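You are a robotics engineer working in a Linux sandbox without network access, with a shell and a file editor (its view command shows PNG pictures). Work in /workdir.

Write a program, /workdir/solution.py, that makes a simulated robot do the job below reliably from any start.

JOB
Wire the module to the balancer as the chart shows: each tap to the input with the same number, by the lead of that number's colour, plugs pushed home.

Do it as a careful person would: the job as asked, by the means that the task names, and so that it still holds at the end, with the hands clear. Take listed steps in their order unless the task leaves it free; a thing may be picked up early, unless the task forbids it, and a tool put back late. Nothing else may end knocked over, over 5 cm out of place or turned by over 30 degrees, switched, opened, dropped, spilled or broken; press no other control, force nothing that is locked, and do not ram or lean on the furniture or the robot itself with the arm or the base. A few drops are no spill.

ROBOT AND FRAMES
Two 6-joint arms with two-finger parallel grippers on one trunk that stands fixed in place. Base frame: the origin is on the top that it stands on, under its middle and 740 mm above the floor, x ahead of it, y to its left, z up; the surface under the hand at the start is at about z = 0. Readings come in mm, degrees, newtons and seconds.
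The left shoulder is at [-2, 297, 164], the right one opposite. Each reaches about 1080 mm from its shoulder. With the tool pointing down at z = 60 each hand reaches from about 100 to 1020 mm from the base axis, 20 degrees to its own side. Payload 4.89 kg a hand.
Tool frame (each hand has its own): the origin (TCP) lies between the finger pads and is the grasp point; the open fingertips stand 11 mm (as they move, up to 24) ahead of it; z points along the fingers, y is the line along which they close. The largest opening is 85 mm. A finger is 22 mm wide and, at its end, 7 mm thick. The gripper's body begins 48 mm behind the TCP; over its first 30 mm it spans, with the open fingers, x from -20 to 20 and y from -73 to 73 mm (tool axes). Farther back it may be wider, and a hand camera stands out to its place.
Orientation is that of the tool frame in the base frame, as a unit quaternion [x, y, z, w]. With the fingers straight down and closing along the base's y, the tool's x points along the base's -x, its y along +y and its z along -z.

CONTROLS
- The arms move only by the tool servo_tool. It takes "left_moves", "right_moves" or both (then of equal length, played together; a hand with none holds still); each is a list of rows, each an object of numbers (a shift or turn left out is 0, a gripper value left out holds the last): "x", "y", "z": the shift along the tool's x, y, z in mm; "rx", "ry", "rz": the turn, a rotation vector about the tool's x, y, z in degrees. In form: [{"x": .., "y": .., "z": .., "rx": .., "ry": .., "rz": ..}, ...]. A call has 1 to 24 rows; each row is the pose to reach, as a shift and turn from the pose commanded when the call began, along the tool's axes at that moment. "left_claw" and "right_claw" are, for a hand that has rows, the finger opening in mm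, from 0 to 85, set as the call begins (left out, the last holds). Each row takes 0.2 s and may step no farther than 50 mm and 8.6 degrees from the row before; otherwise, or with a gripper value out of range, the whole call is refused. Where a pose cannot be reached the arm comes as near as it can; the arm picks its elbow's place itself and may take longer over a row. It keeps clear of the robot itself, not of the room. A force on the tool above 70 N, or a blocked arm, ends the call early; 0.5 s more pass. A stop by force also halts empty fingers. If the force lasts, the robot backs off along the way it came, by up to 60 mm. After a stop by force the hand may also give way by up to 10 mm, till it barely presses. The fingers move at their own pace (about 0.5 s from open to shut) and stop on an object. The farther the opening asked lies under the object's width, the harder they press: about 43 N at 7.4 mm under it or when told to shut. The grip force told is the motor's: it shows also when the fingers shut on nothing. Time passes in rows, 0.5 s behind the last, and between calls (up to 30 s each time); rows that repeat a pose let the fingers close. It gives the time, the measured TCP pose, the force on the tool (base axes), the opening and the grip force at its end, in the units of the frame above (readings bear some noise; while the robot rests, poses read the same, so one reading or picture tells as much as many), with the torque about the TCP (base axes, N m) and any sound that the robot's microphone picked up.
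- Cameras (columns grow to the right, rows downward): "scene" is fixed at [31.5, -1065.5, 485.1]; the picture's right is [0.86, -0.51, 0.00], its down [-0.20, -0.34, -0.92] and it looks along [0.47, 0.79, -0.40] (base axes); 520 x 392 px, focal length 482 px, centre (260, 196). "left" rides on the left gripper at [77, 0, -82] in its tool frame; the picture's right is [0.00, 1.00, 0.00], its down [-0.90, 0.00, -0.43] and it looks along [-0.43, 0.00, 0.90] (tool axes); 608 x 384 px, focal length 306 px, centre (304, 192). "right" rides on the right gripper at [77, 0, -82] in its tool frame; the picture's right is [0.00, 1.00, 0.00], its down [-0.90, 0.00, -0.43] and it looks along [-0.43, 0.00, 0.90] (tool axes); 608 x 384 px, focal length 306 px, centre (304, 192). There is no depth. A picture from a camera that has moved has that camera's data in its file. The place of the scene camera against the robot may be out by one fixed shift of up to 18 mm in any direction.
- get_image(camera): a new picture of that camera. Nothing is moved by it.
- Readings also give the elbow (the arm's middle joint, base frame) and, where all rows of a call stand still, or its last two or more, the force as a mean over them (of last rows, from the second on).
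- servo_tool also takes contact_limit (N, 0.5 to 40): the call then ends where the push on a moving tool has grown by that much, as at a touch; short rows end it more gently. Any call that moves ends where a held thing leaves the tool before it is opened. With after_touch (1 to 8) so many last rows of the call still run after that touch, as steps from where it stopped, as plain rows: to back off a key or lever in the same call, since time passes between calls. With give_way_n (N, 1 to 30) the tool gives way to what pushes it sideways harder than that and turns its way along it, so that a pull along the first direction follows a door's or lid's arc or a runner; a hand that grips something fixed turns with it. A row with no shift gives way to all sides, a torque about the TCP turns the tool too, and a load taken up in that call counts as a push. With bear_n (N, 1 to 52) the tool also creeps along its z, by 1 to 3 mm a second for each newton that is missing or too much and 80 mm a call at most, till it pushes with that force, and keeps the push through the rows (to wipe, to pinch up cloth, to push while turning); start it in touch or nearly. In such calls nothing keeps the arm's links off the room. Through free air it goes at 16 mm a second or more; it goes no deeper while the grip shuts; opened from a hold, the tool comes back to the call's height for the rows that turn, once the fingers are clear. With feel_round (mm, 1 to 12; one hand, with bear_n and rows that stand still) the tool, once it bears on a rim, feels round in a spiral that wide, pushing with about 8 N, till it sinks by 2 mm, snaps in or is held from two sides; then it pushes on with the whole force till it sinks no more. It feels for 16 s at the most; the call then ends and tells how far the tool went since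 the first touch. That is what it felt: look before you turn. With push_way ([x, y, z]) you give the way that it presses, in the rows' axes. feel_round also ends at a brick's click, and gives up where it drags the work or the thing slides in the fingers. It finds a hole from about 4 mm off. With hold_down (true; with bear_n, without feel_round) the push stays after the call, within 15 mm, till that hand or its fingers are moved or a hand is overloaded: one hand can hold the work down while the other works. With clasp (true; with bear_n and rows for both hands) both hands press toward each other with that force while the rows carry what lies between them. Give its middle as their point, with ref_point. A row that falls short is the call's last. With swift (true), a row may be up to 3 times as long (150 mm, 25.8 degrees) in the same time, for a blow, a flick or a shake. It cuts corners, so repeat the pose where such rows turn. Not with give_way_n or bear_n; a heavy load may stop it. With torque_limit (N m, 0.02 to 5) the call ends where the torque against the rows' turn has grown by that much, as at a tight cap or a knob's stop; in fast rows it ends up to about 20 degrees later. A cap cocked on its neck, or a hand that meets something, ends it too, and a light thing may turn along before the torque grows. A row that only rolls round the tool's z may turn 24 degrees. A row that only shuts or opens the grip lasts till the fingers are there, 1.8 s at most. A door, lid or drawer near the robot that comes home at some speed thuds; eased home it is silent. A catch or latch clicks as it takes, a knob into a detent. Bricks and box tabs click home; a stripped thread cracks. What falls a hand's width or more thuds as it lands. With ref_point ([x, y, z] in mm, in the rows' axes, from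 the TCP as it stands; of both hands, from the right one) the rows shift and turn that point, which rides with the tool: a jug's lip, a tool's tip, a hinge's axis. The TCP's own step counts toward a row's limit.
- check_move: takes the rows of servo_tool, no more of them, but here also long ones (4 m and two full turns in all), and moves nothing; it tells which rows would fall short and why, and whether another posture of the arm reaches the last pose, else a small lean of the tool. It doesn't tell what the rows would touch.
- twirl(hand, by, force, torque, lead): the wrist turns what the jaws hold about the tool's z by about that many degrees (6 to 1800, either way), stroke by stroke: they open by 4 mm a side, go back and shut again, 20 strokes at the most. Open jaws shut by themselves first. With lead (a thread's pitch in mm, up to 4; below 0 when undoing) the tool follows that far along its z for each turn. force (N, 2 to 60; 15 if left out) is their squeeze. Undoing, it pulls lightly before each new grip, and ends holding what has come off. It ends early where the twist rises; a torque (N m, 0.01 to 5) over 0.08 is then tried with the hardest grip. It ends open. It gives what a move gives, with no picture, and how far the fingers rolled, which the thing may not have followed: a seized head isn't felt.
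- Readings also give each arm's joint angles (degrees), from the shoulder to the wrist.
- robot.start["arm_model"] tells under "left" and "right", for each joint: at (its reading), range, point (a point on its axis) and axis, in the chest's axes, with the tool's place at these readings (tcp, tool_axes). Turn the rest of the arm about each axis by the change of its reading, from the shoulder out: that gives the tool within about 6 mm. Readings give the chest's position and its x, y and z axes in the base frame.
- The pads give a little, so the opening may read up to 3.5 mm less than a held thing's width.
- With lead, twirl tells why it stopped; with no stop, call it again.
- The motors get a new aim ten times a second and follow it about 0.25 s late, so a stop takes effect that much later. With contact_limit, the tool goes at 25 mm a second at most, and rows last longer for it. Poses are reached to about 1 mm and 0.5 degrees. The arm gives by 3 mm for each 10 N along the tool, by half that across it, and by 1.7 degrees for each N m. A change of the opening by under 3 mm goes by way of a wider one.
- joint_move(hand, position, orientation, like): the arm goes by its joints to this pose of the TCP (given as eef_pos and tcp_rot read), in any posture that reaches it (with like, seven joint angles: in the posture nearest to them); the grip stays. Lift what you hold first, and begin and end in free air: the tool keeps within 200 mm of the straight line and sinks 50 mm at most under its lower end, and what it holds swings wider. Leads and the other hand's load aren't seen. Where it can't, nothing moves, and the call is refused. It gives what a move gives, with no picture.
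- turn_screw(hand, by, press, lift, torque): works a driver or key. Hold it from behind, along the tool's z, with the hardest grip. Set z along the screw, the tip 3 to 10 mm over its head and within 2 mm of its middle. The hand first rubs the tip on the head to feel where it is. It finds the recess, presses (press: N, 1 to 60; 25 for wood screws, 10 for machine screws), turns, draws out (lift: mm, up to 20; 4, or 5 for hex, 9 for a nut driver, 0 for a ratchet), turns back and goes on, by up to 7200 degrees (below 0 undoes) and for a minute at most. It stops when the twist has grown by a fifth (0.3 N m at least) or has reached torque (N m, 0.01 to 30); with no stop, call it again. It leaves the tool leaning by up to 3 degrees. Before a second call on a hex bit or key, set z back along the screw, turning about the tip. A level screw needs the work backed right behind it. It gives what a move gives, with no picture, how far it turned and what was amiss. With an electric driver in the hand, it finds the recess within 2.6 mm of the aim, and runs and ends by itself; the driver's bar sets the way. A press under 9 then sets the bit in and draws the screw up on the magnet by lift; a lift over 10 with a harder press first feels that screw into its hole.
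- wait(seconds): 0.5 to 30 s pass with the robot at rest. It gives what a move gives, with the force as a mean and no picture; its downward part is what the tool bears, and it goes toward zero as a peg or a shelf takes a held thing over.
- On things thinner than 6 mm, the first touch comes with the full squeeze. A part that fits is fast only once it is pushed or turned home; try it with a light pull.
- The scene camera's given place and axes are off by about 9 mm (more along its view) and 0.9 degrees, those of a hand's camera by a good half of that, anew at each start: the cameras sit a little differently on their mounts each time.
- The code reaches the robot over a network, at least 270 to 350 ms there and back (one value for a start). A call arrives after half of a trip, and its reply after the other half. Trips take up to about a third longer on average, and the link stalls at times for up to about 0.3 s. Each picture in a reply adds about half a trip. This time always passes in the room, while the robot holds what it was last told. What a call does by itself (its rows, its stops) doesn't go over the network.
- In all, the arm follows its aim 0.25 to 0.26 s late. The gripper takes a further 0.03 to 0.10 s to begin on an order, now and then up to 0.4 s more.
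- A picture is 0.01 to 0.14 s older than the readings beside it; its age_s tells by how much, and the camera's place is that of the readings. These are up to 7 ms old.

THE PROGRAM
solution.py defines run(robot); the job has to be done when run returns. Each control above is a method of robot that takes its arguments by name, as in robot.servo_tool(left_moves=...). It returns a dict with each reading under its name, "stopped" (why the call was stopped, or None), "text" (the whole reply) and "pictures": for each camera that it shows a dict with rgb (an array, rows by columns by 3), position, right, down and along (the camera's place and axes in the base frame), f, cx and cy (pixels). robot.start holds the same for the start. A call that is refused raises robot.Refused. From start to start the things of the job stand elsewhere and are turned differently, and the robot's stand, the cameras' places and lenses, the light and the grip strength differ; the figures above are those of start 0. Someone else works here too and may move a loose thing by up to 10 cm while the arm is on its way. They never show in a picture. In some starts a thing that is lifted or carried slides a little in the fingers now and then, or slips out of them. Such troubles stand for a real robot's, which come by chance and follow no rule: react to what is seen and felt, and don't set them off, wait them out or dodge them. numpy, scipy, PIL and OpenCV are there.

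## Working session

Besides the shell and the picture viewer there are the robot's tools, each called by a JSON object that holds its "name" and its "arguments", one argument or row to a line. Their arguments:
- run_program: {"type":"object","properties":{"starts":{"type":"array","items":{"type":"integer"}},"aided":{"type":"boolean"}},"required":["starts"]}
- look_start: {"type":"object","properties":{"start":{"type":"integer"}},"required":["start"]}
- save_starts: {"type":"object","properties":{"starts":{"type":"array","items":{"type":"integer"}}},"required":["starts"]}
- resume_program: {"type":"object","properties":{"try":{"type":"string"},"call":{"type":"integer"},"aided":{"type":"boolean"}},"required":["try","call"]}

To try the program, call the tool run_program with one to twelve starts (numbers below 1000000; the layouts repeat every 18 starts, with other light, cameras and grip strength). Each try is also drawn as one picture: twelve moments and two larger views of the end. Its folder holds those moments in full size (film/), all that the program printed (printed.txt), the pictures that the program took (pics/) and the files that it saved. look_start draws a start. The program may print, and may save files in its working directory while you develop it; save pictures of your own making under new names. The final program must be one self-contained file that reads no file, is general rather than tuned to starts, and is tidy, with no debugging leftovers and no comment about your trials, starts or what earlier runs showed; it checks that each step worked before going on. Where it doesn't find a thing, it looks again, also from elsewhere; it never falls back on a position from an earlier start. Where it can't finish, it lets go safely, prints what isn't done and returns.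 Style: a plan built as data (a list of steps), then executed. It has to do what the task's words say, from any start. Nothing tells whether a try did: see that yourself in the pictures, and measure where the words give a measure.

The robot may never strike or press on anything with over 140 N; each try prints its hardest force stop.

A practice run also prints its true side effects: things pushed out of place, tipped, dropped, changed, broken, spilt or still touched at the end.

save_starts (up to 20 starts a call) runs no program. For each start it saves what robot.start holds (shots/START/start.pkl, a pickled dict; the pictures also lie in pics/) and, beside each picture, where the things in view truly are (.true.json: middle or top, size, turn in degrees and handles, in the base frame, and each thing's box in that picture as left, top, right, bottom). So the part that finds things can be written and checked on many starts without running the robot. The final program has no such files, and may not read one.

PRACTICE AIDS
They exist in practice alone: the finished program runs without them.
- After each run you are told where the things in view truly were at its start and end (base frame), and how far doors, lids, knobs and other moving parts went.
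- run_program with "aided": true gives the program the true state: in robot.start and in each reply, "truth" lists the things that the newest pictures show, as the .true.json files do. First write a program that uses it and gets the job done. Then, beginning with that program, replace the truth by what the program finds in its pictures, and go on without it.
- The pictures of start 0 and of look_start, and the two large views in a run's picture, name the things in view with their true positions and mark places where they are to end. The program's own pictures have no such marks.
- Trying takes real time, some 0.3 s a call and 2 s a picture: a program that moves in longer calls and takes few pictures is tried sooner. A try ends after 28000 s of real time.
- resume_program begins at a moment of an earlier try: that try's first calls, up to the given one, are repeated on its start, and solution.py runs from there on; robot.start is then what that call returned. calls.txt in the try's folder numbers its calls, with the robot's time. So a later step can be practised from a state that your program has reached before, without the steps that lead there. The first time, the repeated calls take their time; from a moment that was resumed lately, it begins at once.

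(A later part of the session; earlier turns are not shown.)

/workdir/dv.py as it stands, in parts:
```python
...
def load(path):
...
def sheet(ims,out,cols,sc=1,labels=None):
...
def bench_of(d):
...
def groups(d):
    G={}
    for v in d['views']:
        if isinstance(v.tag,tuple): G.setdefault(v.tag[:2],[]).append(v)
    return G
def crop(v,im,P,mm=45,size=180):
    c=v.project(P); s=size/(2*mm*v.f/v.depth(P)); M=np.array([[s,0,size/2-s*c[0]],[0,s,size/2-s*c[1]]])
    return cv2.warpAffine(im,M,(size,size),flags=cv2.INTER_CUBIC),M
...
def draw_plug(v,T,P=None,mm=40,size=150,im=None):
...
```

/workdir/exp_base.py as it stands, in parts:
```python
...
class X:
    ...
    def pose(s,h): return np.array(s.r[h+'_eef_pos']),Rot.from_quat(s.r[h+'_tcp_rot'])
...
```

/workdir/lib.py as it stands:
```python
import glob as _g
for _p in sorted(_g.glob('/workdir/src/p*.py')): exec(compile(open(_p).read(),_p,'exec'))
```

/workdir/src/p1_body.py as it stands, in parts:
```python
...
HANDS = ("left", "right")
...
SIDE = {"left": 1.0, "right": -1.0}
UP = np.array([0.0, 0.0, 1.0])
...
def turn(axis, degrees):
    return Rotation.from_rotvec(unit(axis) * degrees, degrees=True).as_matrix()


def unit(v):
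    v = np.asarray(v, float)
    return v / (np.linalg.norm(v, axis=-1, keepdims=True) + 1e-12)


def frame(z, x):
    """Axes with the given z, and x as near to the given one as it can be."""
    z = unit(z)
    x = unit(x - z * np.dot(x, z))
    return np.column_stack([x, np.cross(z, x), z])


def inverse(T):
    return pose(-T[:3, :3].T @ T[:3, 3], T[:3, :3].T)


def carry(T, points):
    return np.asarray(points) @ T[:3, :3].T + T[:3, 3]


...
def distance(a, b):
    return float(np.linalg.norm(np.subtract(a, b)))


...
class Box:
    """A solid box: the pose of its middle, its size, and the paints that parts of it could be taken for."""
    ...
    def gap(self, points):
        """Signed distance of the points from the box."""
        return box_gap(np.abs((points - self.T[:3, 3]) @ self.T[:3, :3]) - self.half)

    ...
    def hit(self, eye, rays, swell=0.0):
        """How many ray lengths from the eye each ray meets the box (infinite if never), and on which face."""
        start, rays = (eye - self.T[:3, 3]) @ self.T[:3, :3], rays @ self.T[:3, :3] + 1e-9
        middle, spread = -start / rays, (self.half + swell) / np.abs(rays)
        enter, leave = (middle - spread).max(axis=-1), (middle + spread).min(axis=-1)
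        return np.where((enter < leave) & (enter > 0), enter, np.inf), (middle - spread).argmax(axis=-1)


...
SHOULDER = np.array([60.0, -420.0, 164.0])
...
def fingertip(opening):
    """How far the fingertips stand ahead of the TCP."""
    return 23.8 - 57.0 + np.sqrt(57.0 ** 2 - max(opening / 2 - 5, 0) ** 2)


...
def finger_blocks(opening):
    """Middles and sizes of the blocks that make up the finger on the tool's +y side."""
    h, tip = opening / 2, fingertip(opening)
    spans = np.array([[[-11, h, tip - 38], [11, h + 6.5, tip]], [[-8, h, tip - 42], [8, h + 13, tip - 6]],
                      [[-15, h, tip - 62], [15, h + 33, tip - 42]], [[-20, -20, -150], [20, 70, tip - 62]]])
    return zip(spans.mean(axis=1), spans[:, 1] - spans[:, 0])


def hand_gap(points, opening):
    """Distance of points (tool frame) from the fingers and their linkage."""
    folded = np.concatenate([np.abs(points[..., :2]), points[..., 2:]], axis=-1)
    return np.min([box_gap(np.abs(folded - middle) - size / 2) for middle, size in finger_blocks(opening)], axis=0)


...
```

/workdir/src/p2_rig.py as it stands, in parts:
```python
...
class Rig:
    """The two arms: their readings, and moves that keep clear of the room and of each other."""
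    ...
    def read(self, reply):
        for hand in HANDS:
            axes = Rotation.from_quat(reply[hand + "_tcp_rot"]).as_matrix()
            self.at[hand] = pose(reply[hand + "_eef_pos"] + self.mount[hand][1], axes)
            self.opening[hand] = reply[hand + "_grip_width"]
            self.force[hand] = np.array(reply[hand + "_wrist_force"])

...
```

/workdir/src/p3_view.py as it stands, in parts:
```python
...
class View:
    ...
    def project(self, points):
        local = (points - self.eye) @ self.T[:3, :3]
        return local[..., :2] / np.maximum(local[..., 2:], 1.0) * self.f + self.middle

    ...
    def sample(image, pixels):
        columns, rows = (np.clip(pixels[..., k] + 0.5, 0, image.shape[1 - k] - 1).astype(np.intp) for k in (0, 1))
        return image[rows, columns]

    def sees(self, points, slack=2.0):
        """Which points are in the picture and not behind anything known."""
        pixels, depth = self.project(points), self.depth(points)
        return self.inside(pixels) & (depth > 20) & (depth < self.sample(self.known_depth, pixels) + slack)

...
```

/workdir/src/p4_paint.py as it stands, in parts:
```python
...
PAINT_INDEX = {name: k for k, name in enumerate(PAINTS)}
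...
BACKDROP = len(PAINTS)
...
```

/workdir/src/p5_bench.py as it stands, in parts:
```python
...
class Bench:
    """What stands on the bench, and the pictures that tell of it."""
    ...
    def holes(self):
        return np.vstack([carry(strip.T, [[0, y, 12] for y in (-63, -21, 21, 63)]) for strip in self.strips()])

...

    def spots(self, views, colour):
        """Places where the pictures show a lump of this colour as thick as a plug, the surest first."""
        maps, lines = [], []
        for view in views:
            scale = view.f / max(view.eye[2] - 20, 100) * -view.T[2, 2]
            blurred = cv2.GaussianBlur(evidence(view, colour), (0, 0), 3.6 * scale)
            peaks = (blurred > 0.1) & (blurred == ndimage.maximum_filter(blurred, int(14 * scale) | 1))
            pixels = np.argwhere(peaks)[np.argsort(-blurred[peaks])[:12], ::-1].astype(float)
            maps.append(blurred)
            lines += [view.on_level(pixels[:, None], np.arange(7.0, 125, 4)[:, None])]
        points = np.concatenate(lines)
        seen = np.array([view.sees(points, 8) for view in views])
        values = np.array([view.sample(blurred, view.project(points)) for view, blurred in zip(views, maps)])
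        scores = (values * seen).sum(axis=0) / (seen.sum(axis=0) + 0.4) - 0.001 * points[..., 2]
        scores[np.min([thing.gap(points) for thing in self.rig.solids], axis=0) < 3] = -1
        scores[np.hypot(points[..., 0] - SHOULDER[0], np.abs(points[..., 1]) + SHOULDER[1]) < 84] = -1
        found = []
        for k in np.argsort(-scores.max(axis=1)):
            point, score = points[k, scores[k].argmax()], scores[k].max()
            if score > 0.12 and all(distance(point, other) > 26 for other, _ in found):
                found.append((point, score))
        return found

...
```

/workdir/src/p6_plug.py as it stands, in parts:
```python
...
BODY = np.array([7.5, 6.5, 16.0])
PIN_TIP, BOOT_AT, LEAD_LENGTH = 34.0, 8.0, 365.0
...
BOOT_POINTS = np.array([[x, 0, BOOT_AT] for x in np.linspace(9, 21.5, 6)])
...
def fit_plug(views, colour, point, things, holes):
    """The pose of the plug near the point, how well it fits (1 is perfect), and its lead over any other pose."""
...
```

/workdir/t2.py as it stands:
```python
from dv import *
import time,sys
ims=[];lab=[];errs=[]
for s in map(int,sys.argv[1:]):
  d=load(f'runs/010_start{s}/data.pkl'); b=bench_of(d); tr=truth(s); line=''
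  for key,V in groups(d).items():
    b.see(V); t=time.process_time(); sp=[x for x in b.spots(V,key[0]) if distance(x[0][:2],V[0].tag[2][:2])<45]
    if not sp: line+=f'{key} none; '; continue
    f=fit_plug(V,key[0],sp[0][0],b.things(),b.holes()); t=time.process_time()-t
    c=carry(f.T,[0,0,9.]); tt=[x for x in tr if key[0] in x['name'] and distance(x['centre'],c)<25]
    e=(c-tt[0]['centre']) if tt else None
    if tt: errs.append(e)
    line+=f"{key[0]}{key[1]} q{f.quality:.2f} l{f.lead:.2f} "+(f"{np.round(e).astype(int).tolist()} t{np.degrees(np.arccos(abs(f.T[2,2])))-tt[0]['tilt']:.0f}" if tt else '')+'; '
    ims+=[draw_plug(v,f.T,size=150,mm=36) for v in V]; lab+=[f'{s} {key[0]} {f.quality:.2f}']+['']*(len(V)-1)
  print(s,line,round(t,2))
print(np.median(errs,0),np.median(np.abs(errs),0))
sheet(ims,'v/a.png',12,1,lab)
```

View /workdir/v/a.png

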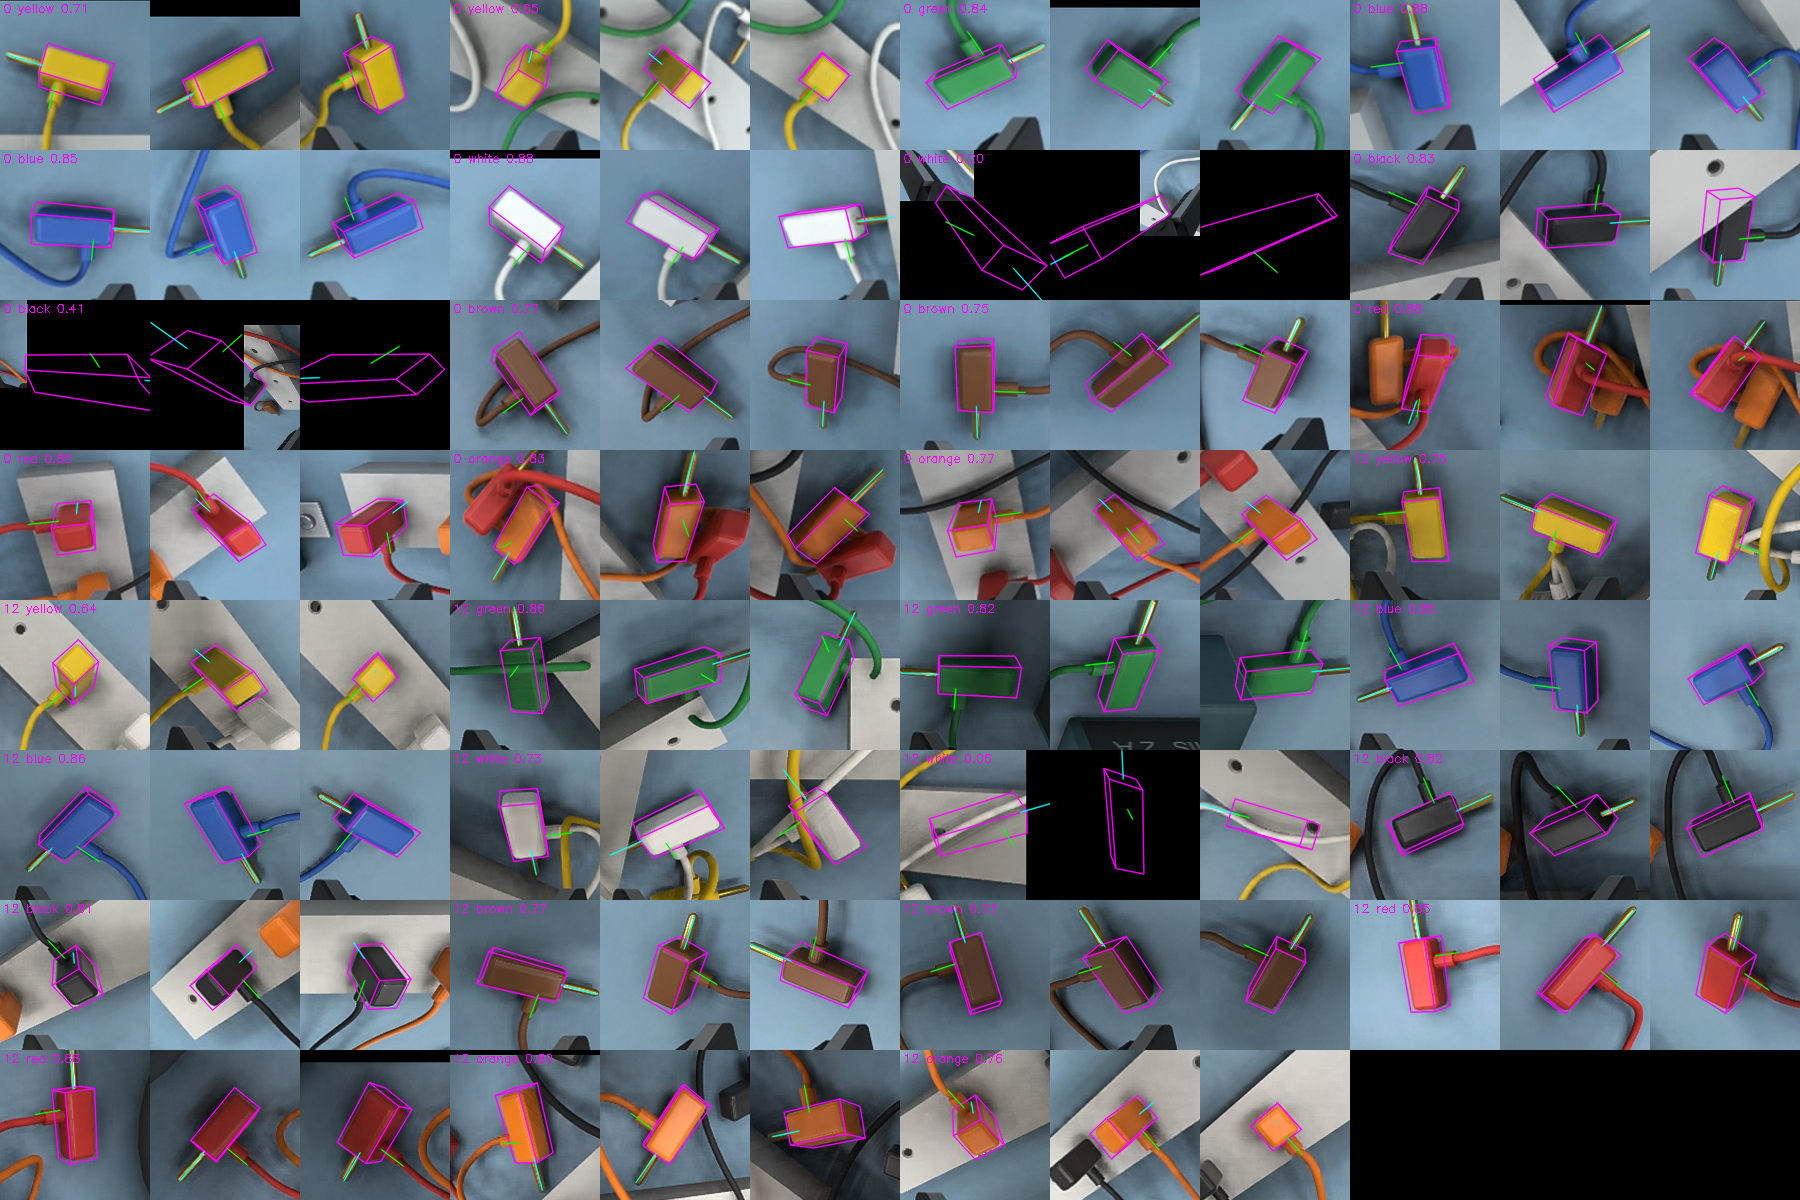

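```bash
cd /workdir
python3 - <<'E'
p=open('src/p5_bench.py').read()
a=p.index("        scores = (values * seen)"); b=p.index("        scores[np.hypot")
p=p[:a]+'''        gaps = np.min([points[..., 2]] + [thing.gap(points) for thing in self.rig.solids], axis=0)
        scores = (values * seen).sum(axis=0) / (seen.sum(axis=0) + 0.4) - 0.001 * points[..., 2]
        scores[(gaps < 3) | (gaps > 36) | (seen.sum(axis=0) < min(len(views) - 1, least))] = -1
'''+p[b:]
p=p.replace("def spots(self, views, colour):","def spots(self, views, colour, least=1):")
open('src/p5_bench.py','w').write(p)
E
cat > src/p7_grasp.py <<'E'


# ---------------------------------------------------------------- grasps

TIP = fingertip(0)
WIDTHS = {"top": (11.3, 14.0), "pin": (2.6, 5.2), "body": (10.5, 19.0), "lead": (1.2, 7.5)}
Grasp = namedtuple("Grasp", "merit kind hand T opening")


def clutter(views, T, colour):
    """Points on leads and other plugs round this plug, and which of them have its colour."""
    points = np.mgrid[-60:61:2, -60:61:2, 2.5:72:2].reshape(3, -1).T + [T[0, 3], T[1, 3], max(T[2, 3] - 36, 0)]
    parts = [Box(T, 2 * BODY + 3), Box(T @ pose([0, 0, 25]), [7, 7, 21])]
    votes, explained = np.zeros((len(points), 8), np.uint8), np.ones(len(points), bool)
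    for view in views:
        seen, shares = view.sees(points, 0), view.sample(view.shares, view.project(points))
        keep = ~seen | (shares[:, BACKDROP] < 90)
        points, votes, explained, seen, shares = (a[keep] for a in (points, votes, explained, seen, shares))
        shares[:, PAINT_INDEX["yellow"]] += shares[:, PAINT_INDEX["gold"]]
        votes += (shares[:, :8] > 140) & seen[:, None]
        explained &= ~seen | np.any([np.isfinite(part.hit(view.eye, points - view.eye)[0]) for part in parts], axis=0)
    keep = (votes.max(axis=1) >= 2) & (votes.sum(axis=1) >= len(views)) & ~explained
    keep &= np.min([part.gap(points) for part in parts], axis=0) > 1.5
    return points[keep], votes[keep].argmax(axis=1) == PAINT_INDEX[colour]


def reaching(point, z, x, depth):
    """The tool pose whose fingertips reach this far past the point."""
    return pose(point + (depth - TIP) * unit(z), frame(z, x))


def top_grips(pitches=(0,), depths=(24,)):
    """Grips from behind on the narrow sides of the body, as tool poses in the plug's frame."""
    return [reaching(np.array([0, 0, depth - 11 * abs(np.sin(np.radians(pitch))) - BODY[2]]), turn([0, 1, 0], pitch) @ UP,
                     np.array([side, 0.0, 0.0]), 0) for side in (-1, 1) for pitch in pitches for depth in depths]


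def grasp_options(T, lead):
    """Ways to take a plug, as (kind, tool pose, opening, cost); lead holds points on its lead."""
    pin, options = T[:3, 2], []
    for grip in top_grips((0, -16, 16, -32, 32), (24, 18, 14)):
        cost = 2.5 * (grip[0, 0] > 0) + 5 * abs(grip[0, 2]) + 0.2 * abs(grip[2, 3] + 16)
        options += [("top", T @ grip, opening, cost + 0.2 * (23 - opening)) for opening in (23, 19)]
    if abs(pin[2]) < 0.8:
        square = frame(pin, -UP)[:, 0]
        for roll, pitch in itertools.product((0, -14, 14, -28, 28, -42, 42), (0, -14, 14, -28, 28)):
            z = turn(pin, roll) @ turn(np.cross(pin, square), pitch) @ square
            for along, depth, opening in itertools.product((29, 32.5), (3.6, 5.2, 8), (17, 11)):
                cost = 2 + 0.04 * abs(pitch) + 0.5 * (along - 29) + 0.8 * max(5.2 - depth, 0) + 0.25 * (17 - opening)
                options.append(("pin", reaching(carry(T, [0, 0, along]), z, -pin, depth), opening, cost))
    for axis, along in ((1, 0), (1, -10), (0, -9)):
        if abs(T[2, axis]) < 0.6:
            z = frame(T[:3, axis], -UP)[:, 0]
            options += [("body", reaching(carry(T, [0, 0, along]), z, side * np.cross(T[:3, axis], z), depth), 25, 11)
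                        for side in (-1, 1) for depth in (5, 2)]
    boot = carry(T, [17, 0, BOOT_AT])
    for point in lead[::max(len(lead) // 60, 1)]:
        near = lead[np.linalg.norm(lead - point, axis=1) < 9]
        if len(near) >= 10:
            point = near.mean(axis=0)
            _, extent, (way, *_) = np.linalg.svd(near - point, full_matrices=False)
            if extent[1] < 0.55 * extent[0] and abs(way[2]) < 0.8:
                options += [("lead", reaching(point, -UP, side * way, depth), 13, 12 + 0.06 * distance(point, boot) - 0.3 * depth)
                            for side in (-1, 1) for depth in (7, 4, 1.5)]
    return options


def finger_points(opening):
    """Points on the outside of both fingers (tool frame)."""
    cells = np.array(list(itertools.product((-1, 0, 1), (-1, 1), (-0.3, 0.3, 0.7, 1))))
    points = np.vstack([middle + cells * size / 2 for middle, size in list(finger_blocks(opening))[:2]])
    return np.vstack([points, points * [1, -1, 1]])


def rank_grasps(rig, T, points, own, hands=HANDS):
    """The grasps of this plug that the hands can make, the best first; points lie on what is in the way."""
    things = [solid for solid in rig.solids if solid.gap(T[:3, 3]) < 140]
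    plug = carry(T, np.vstack([np.mgrid[-1:1.1:0.5, -1:1.1:0.5, -1:1.1:0.25].reshape(3, -1).T * BODY, BOOT_POINTS[:4]]))
    rated = []
    for kind, tool, opening, cost in grasp_options(T, points[own]):
        slant = np.degrees(np.arccos(np.clip(-tool[2, 2], -1, 1)))
        fingers = carry(tool, finger_points(opening))
        floor = fingers[:, 2].min()
        room = min([thing.gap(fingers).min() for thing in things] + [9])
        if slant > 52 or floor < 0.6 or room < 0.8:
            continue
        back = inverse(tool)
        if kind in ("pin", "lead"):
            body = carry(back, plug)
            if min(hand_gap(body, 4).min(), hand_gap(body, opening).min()) < 1.2:
                continue
        local = carry(back, points)
        local, same = (a[(np.abs(local[:, 0]) < 19) & (local[:, 2] < TIP + 4)] for a in (local, own))
        if kind == "lead":
            local = local[~same | (np.abs(local[:, 1]) > 5)]
        gaps = np.sort(np.append(hand_gap(local, opening), [9, 9, 9]))
        caught = (np.abs(local[:, 0]) < 11.5) & (np.abs(local[:, 1]) < opening / 2) & (local[:, 2] < TIP - 0.5)
        merit = min(gaps[2], 3) + 1.2 * min(room, 3) - cost - 0.07 * slant
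        merit -= 7 * min(np.sum(gaps < 0) / 14, 1.5) + 13 * min(caught.sum() / 8, 1)
        rated.append((merit, kind, tool, opening))
    rated = sorted(rated, key=lambda option: -option[0])
    grasps = []
    for hand, kind in itertools.product(hands, WIDTHS):
        best = [option for option in rated if option[1] == kind][:80]
        if best:
            tools = np.array([option[2] for option in best])
            clear = np.all([rig.gap(hand, tools @ pose([0, 0, -by]), 20, -1) > 0 for by in (0, 25, 60)], axis=0)
            far = 0.004 * distance(T[:3, 3], SHOULDER * [1, -SIDE[hand], 0])
            grasps += [Grasp(merit - far, kind, hand, tool, opening)
                       for (merit, _, tool, opening), ok in zip(best, clear) if ok]
    return sorted(grasps, key=lambda grasp: -grasp.merit)
E
cat > t3.py <<'E'
from dv import *
import time,sys,pickle
ims=[];lab=[];from collections import Counter; C=Counter()
def draw_grasp(v,T,g,pts,own,mm=50,size=180):
    im,M=crop(v,v.rgb,T[:3,3],mm,size); im=draw_plug(v,T,None,mm,size)
    px=lambda Q:np.round((v.project(Q)@M[:,:2].T+M[:,2])).astype(np.int32)
    for (x,y),o in zip(px(pts)[::3],own[::3]):
        if 0<=x<size and 0<=y<size: im[y,x]=(255,255,255) if o else (0,255,255)
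    if g:
      for s in(-1,1): cv2.polylines(im,[px(carry(g.T,[[x,s*(g.opening/2+y),TIP] for x,y in((-11,0),(11,0),(11,6.5),(-11,6.5))]))],True,(255,0,0),1)
    return im
for s in map(int,sys.argv[1:]):
  d=load(f'runs/010_start{s}/data.pkl'); b=bench_of(d); rig=Rig.__new__(Rig); rig.solids=b.rig.solids; line=''
  for key,V in groups(d).items():
    b.see(V); sp=[x for x in b.spots(V,key[0],2) if distance(x[0][:2],V[0].tag[2][:2])<45]
    if not sp: continue
    f=fit_plug(V,key[0],sp[0][0],b.things(),b.holes())
    if f.quality<.62: line+=f'{key} q{f.quality:.2f}; '
    if f.quality<.5: continue
    t=time.process_time(); pts,own=clutter(V,f.T,key[0]); t1=time.process_time(); G=rank_grasps(rig,f.T,pts,own); t2=time.process_time()
    g=G[0] if G else None; C[g.kind if g else None]+=1
    if not g or g.merit<-1.5:
      ims+=[draw_grasp(v,f.T,g,pts,own) for v in V[:2]]; lab+=[f'{s} {key[0]} {g and g.kind} {g and round(g.merit,1)}',f'{g and g.hand} {g and round(np.degrees(np.arccos(-g.T[2,2])))}']
  print(s,line,round(t1-t,2),round(t2-t1,2))
print(C); sheet(ims,'v/a.png',10,1,lab)
E
python3 t3.py 0 3 4 5 12 14 16 17
```

```text
0  0.12 0.38
3  0.13 0.25
4 ('yellow', 0) q0.53; ('yellow', 1) q0.59; ('white', 1) q0.61;  0.12 0.31
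5  0.11 0.24
12 ('white', 1) q0.06;  0.11 0.39
14  0.1 0.35
16 ('yellow', 0) q0.57;  0.11 0.44
17 ('yellow', 0) q0.55; ('black', 1) q0.36; ('red', 1) q0.00;  0.16 0.34
Counter({'pin': 58, 'lead': 28, 'top': 27, 'body': 4})
```

View /workdir/v/a.png

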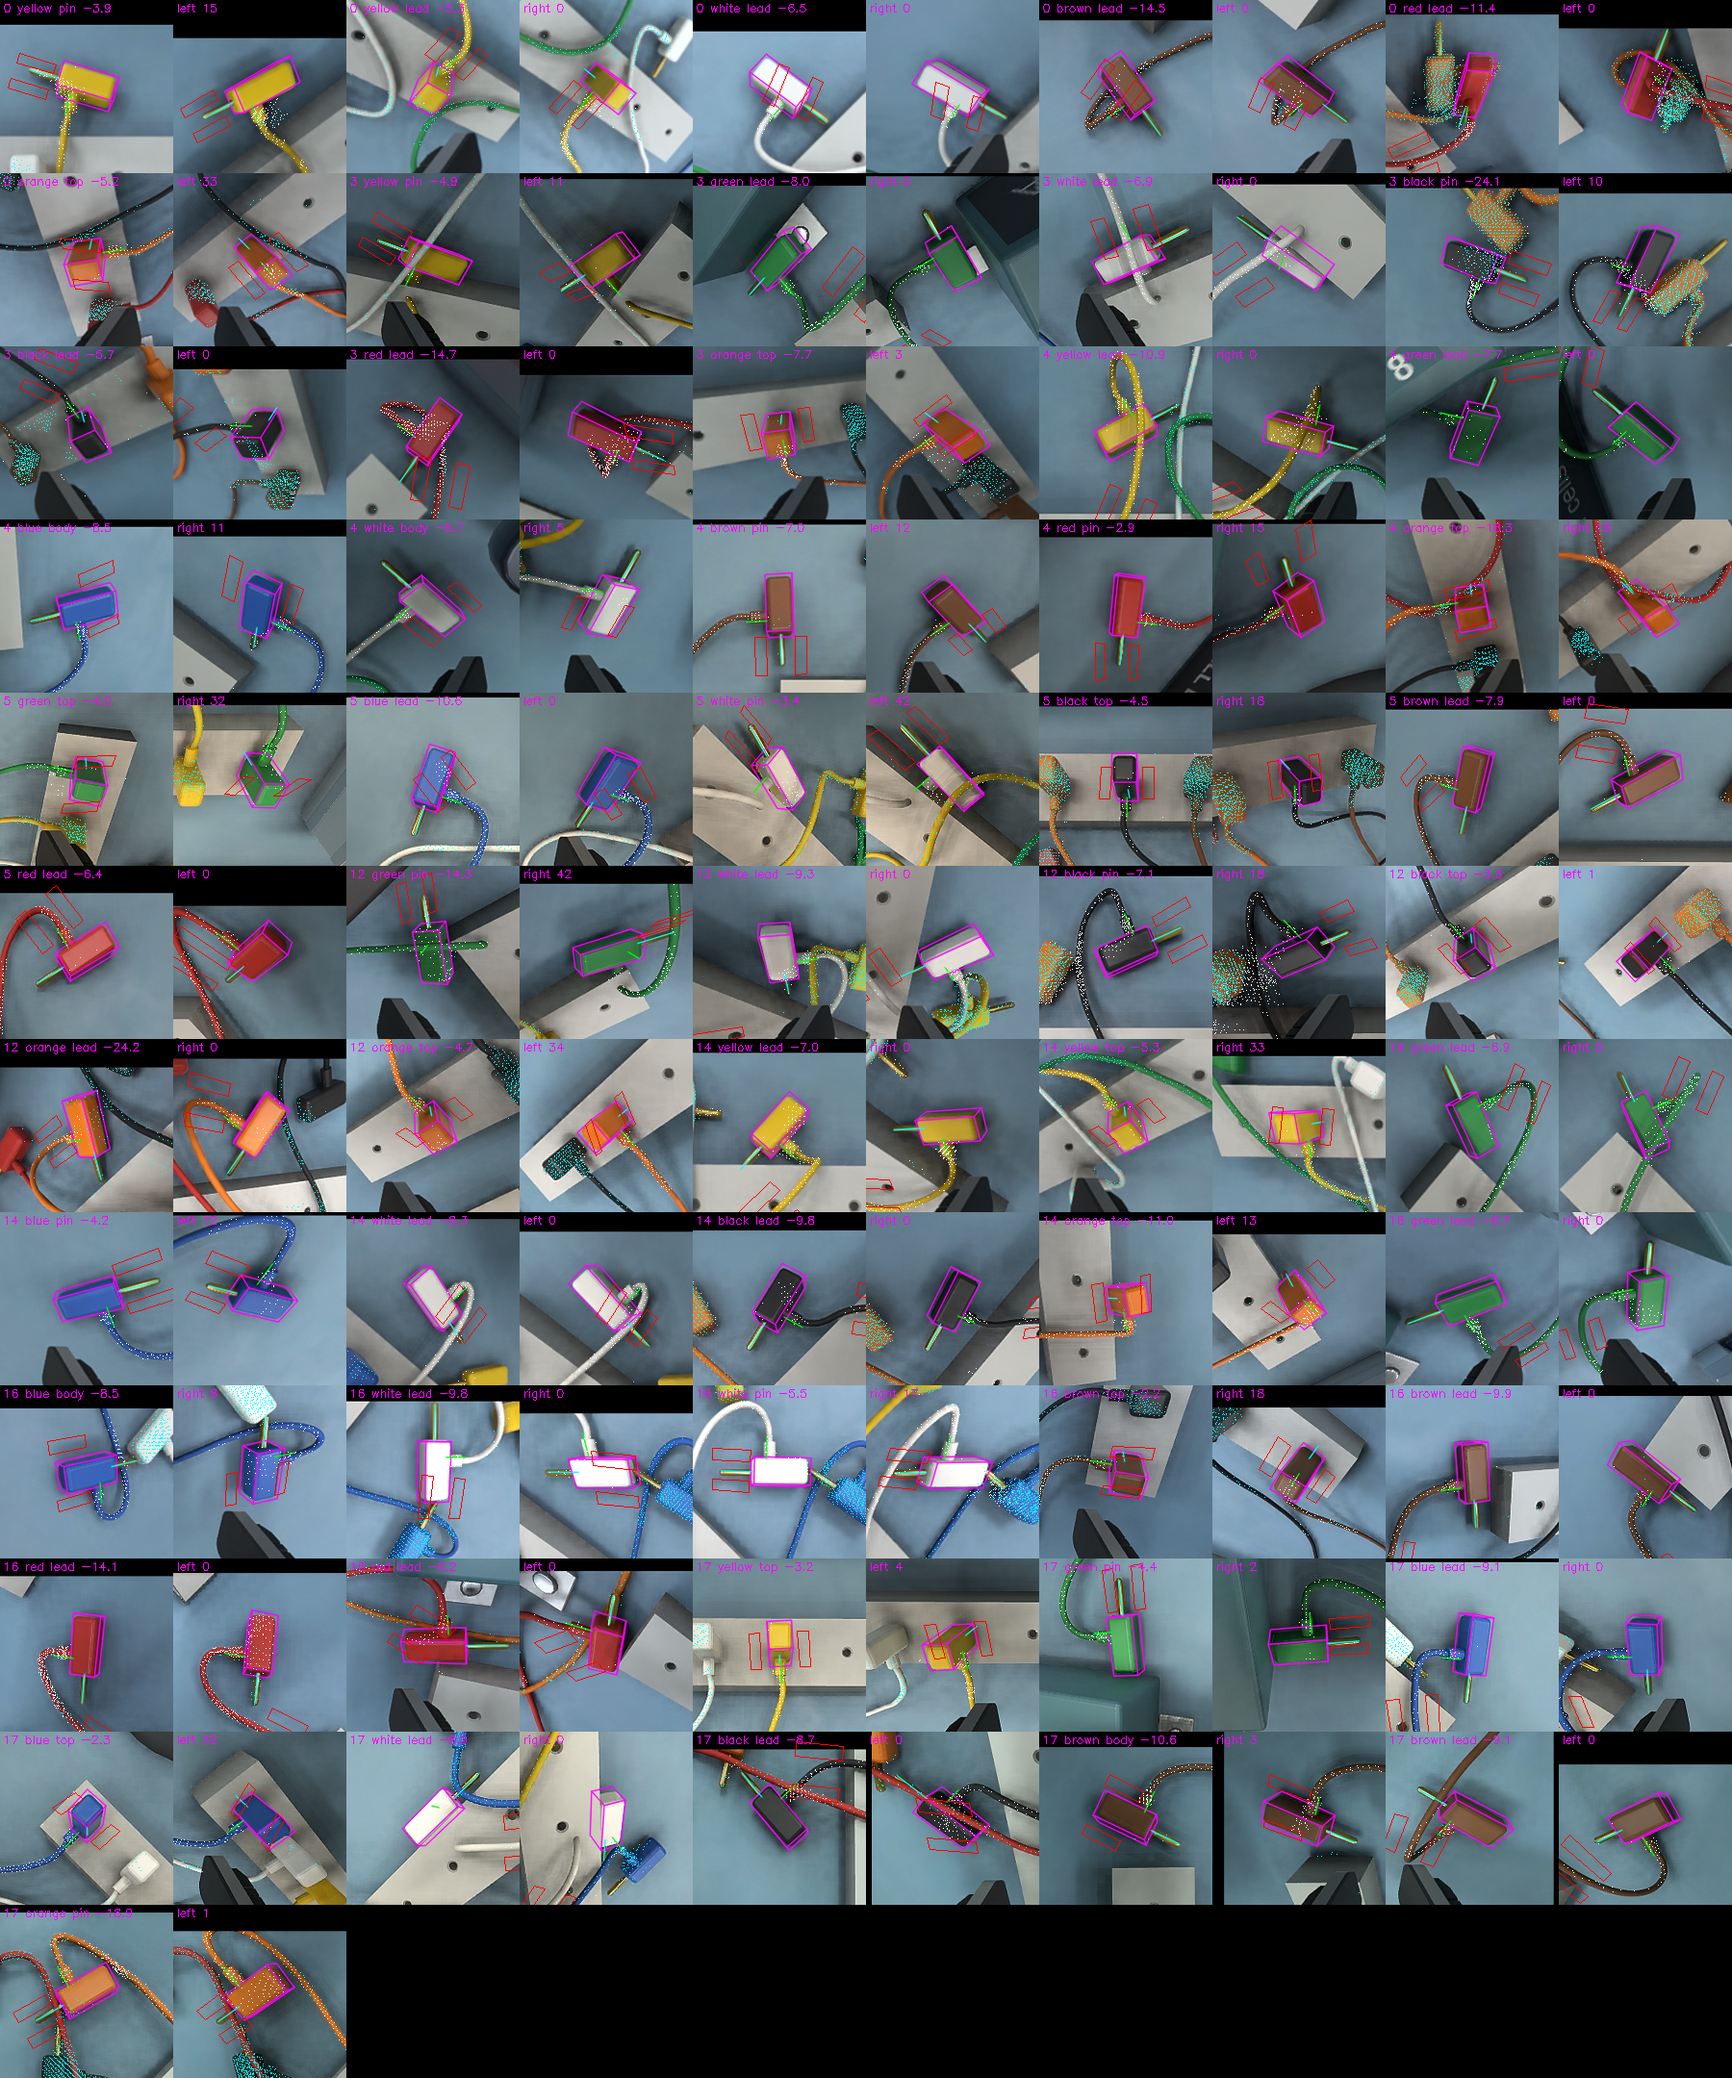

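```bash
cd /workdir && ls && wc -l src/*.py
```

```text
ba0.py
ba1.py
build.py
calib0.pkl
dv.py
e1.py
e2.py
exp_base.py
kin0.py
lib.py
mont.py
pics
rect.py
runs
shots
solution.py
src
start0
t1.py
t2.py
t3.py
v
  230 src/p1_body.py
  167 src/p2_rig.py
  170 src/p3_view.py
  107 src/p4_paint.py
  186 src/p5_bench.py
  150 src/p6_plug.py
  111 src/p7_grasp.py
 1121 total
```

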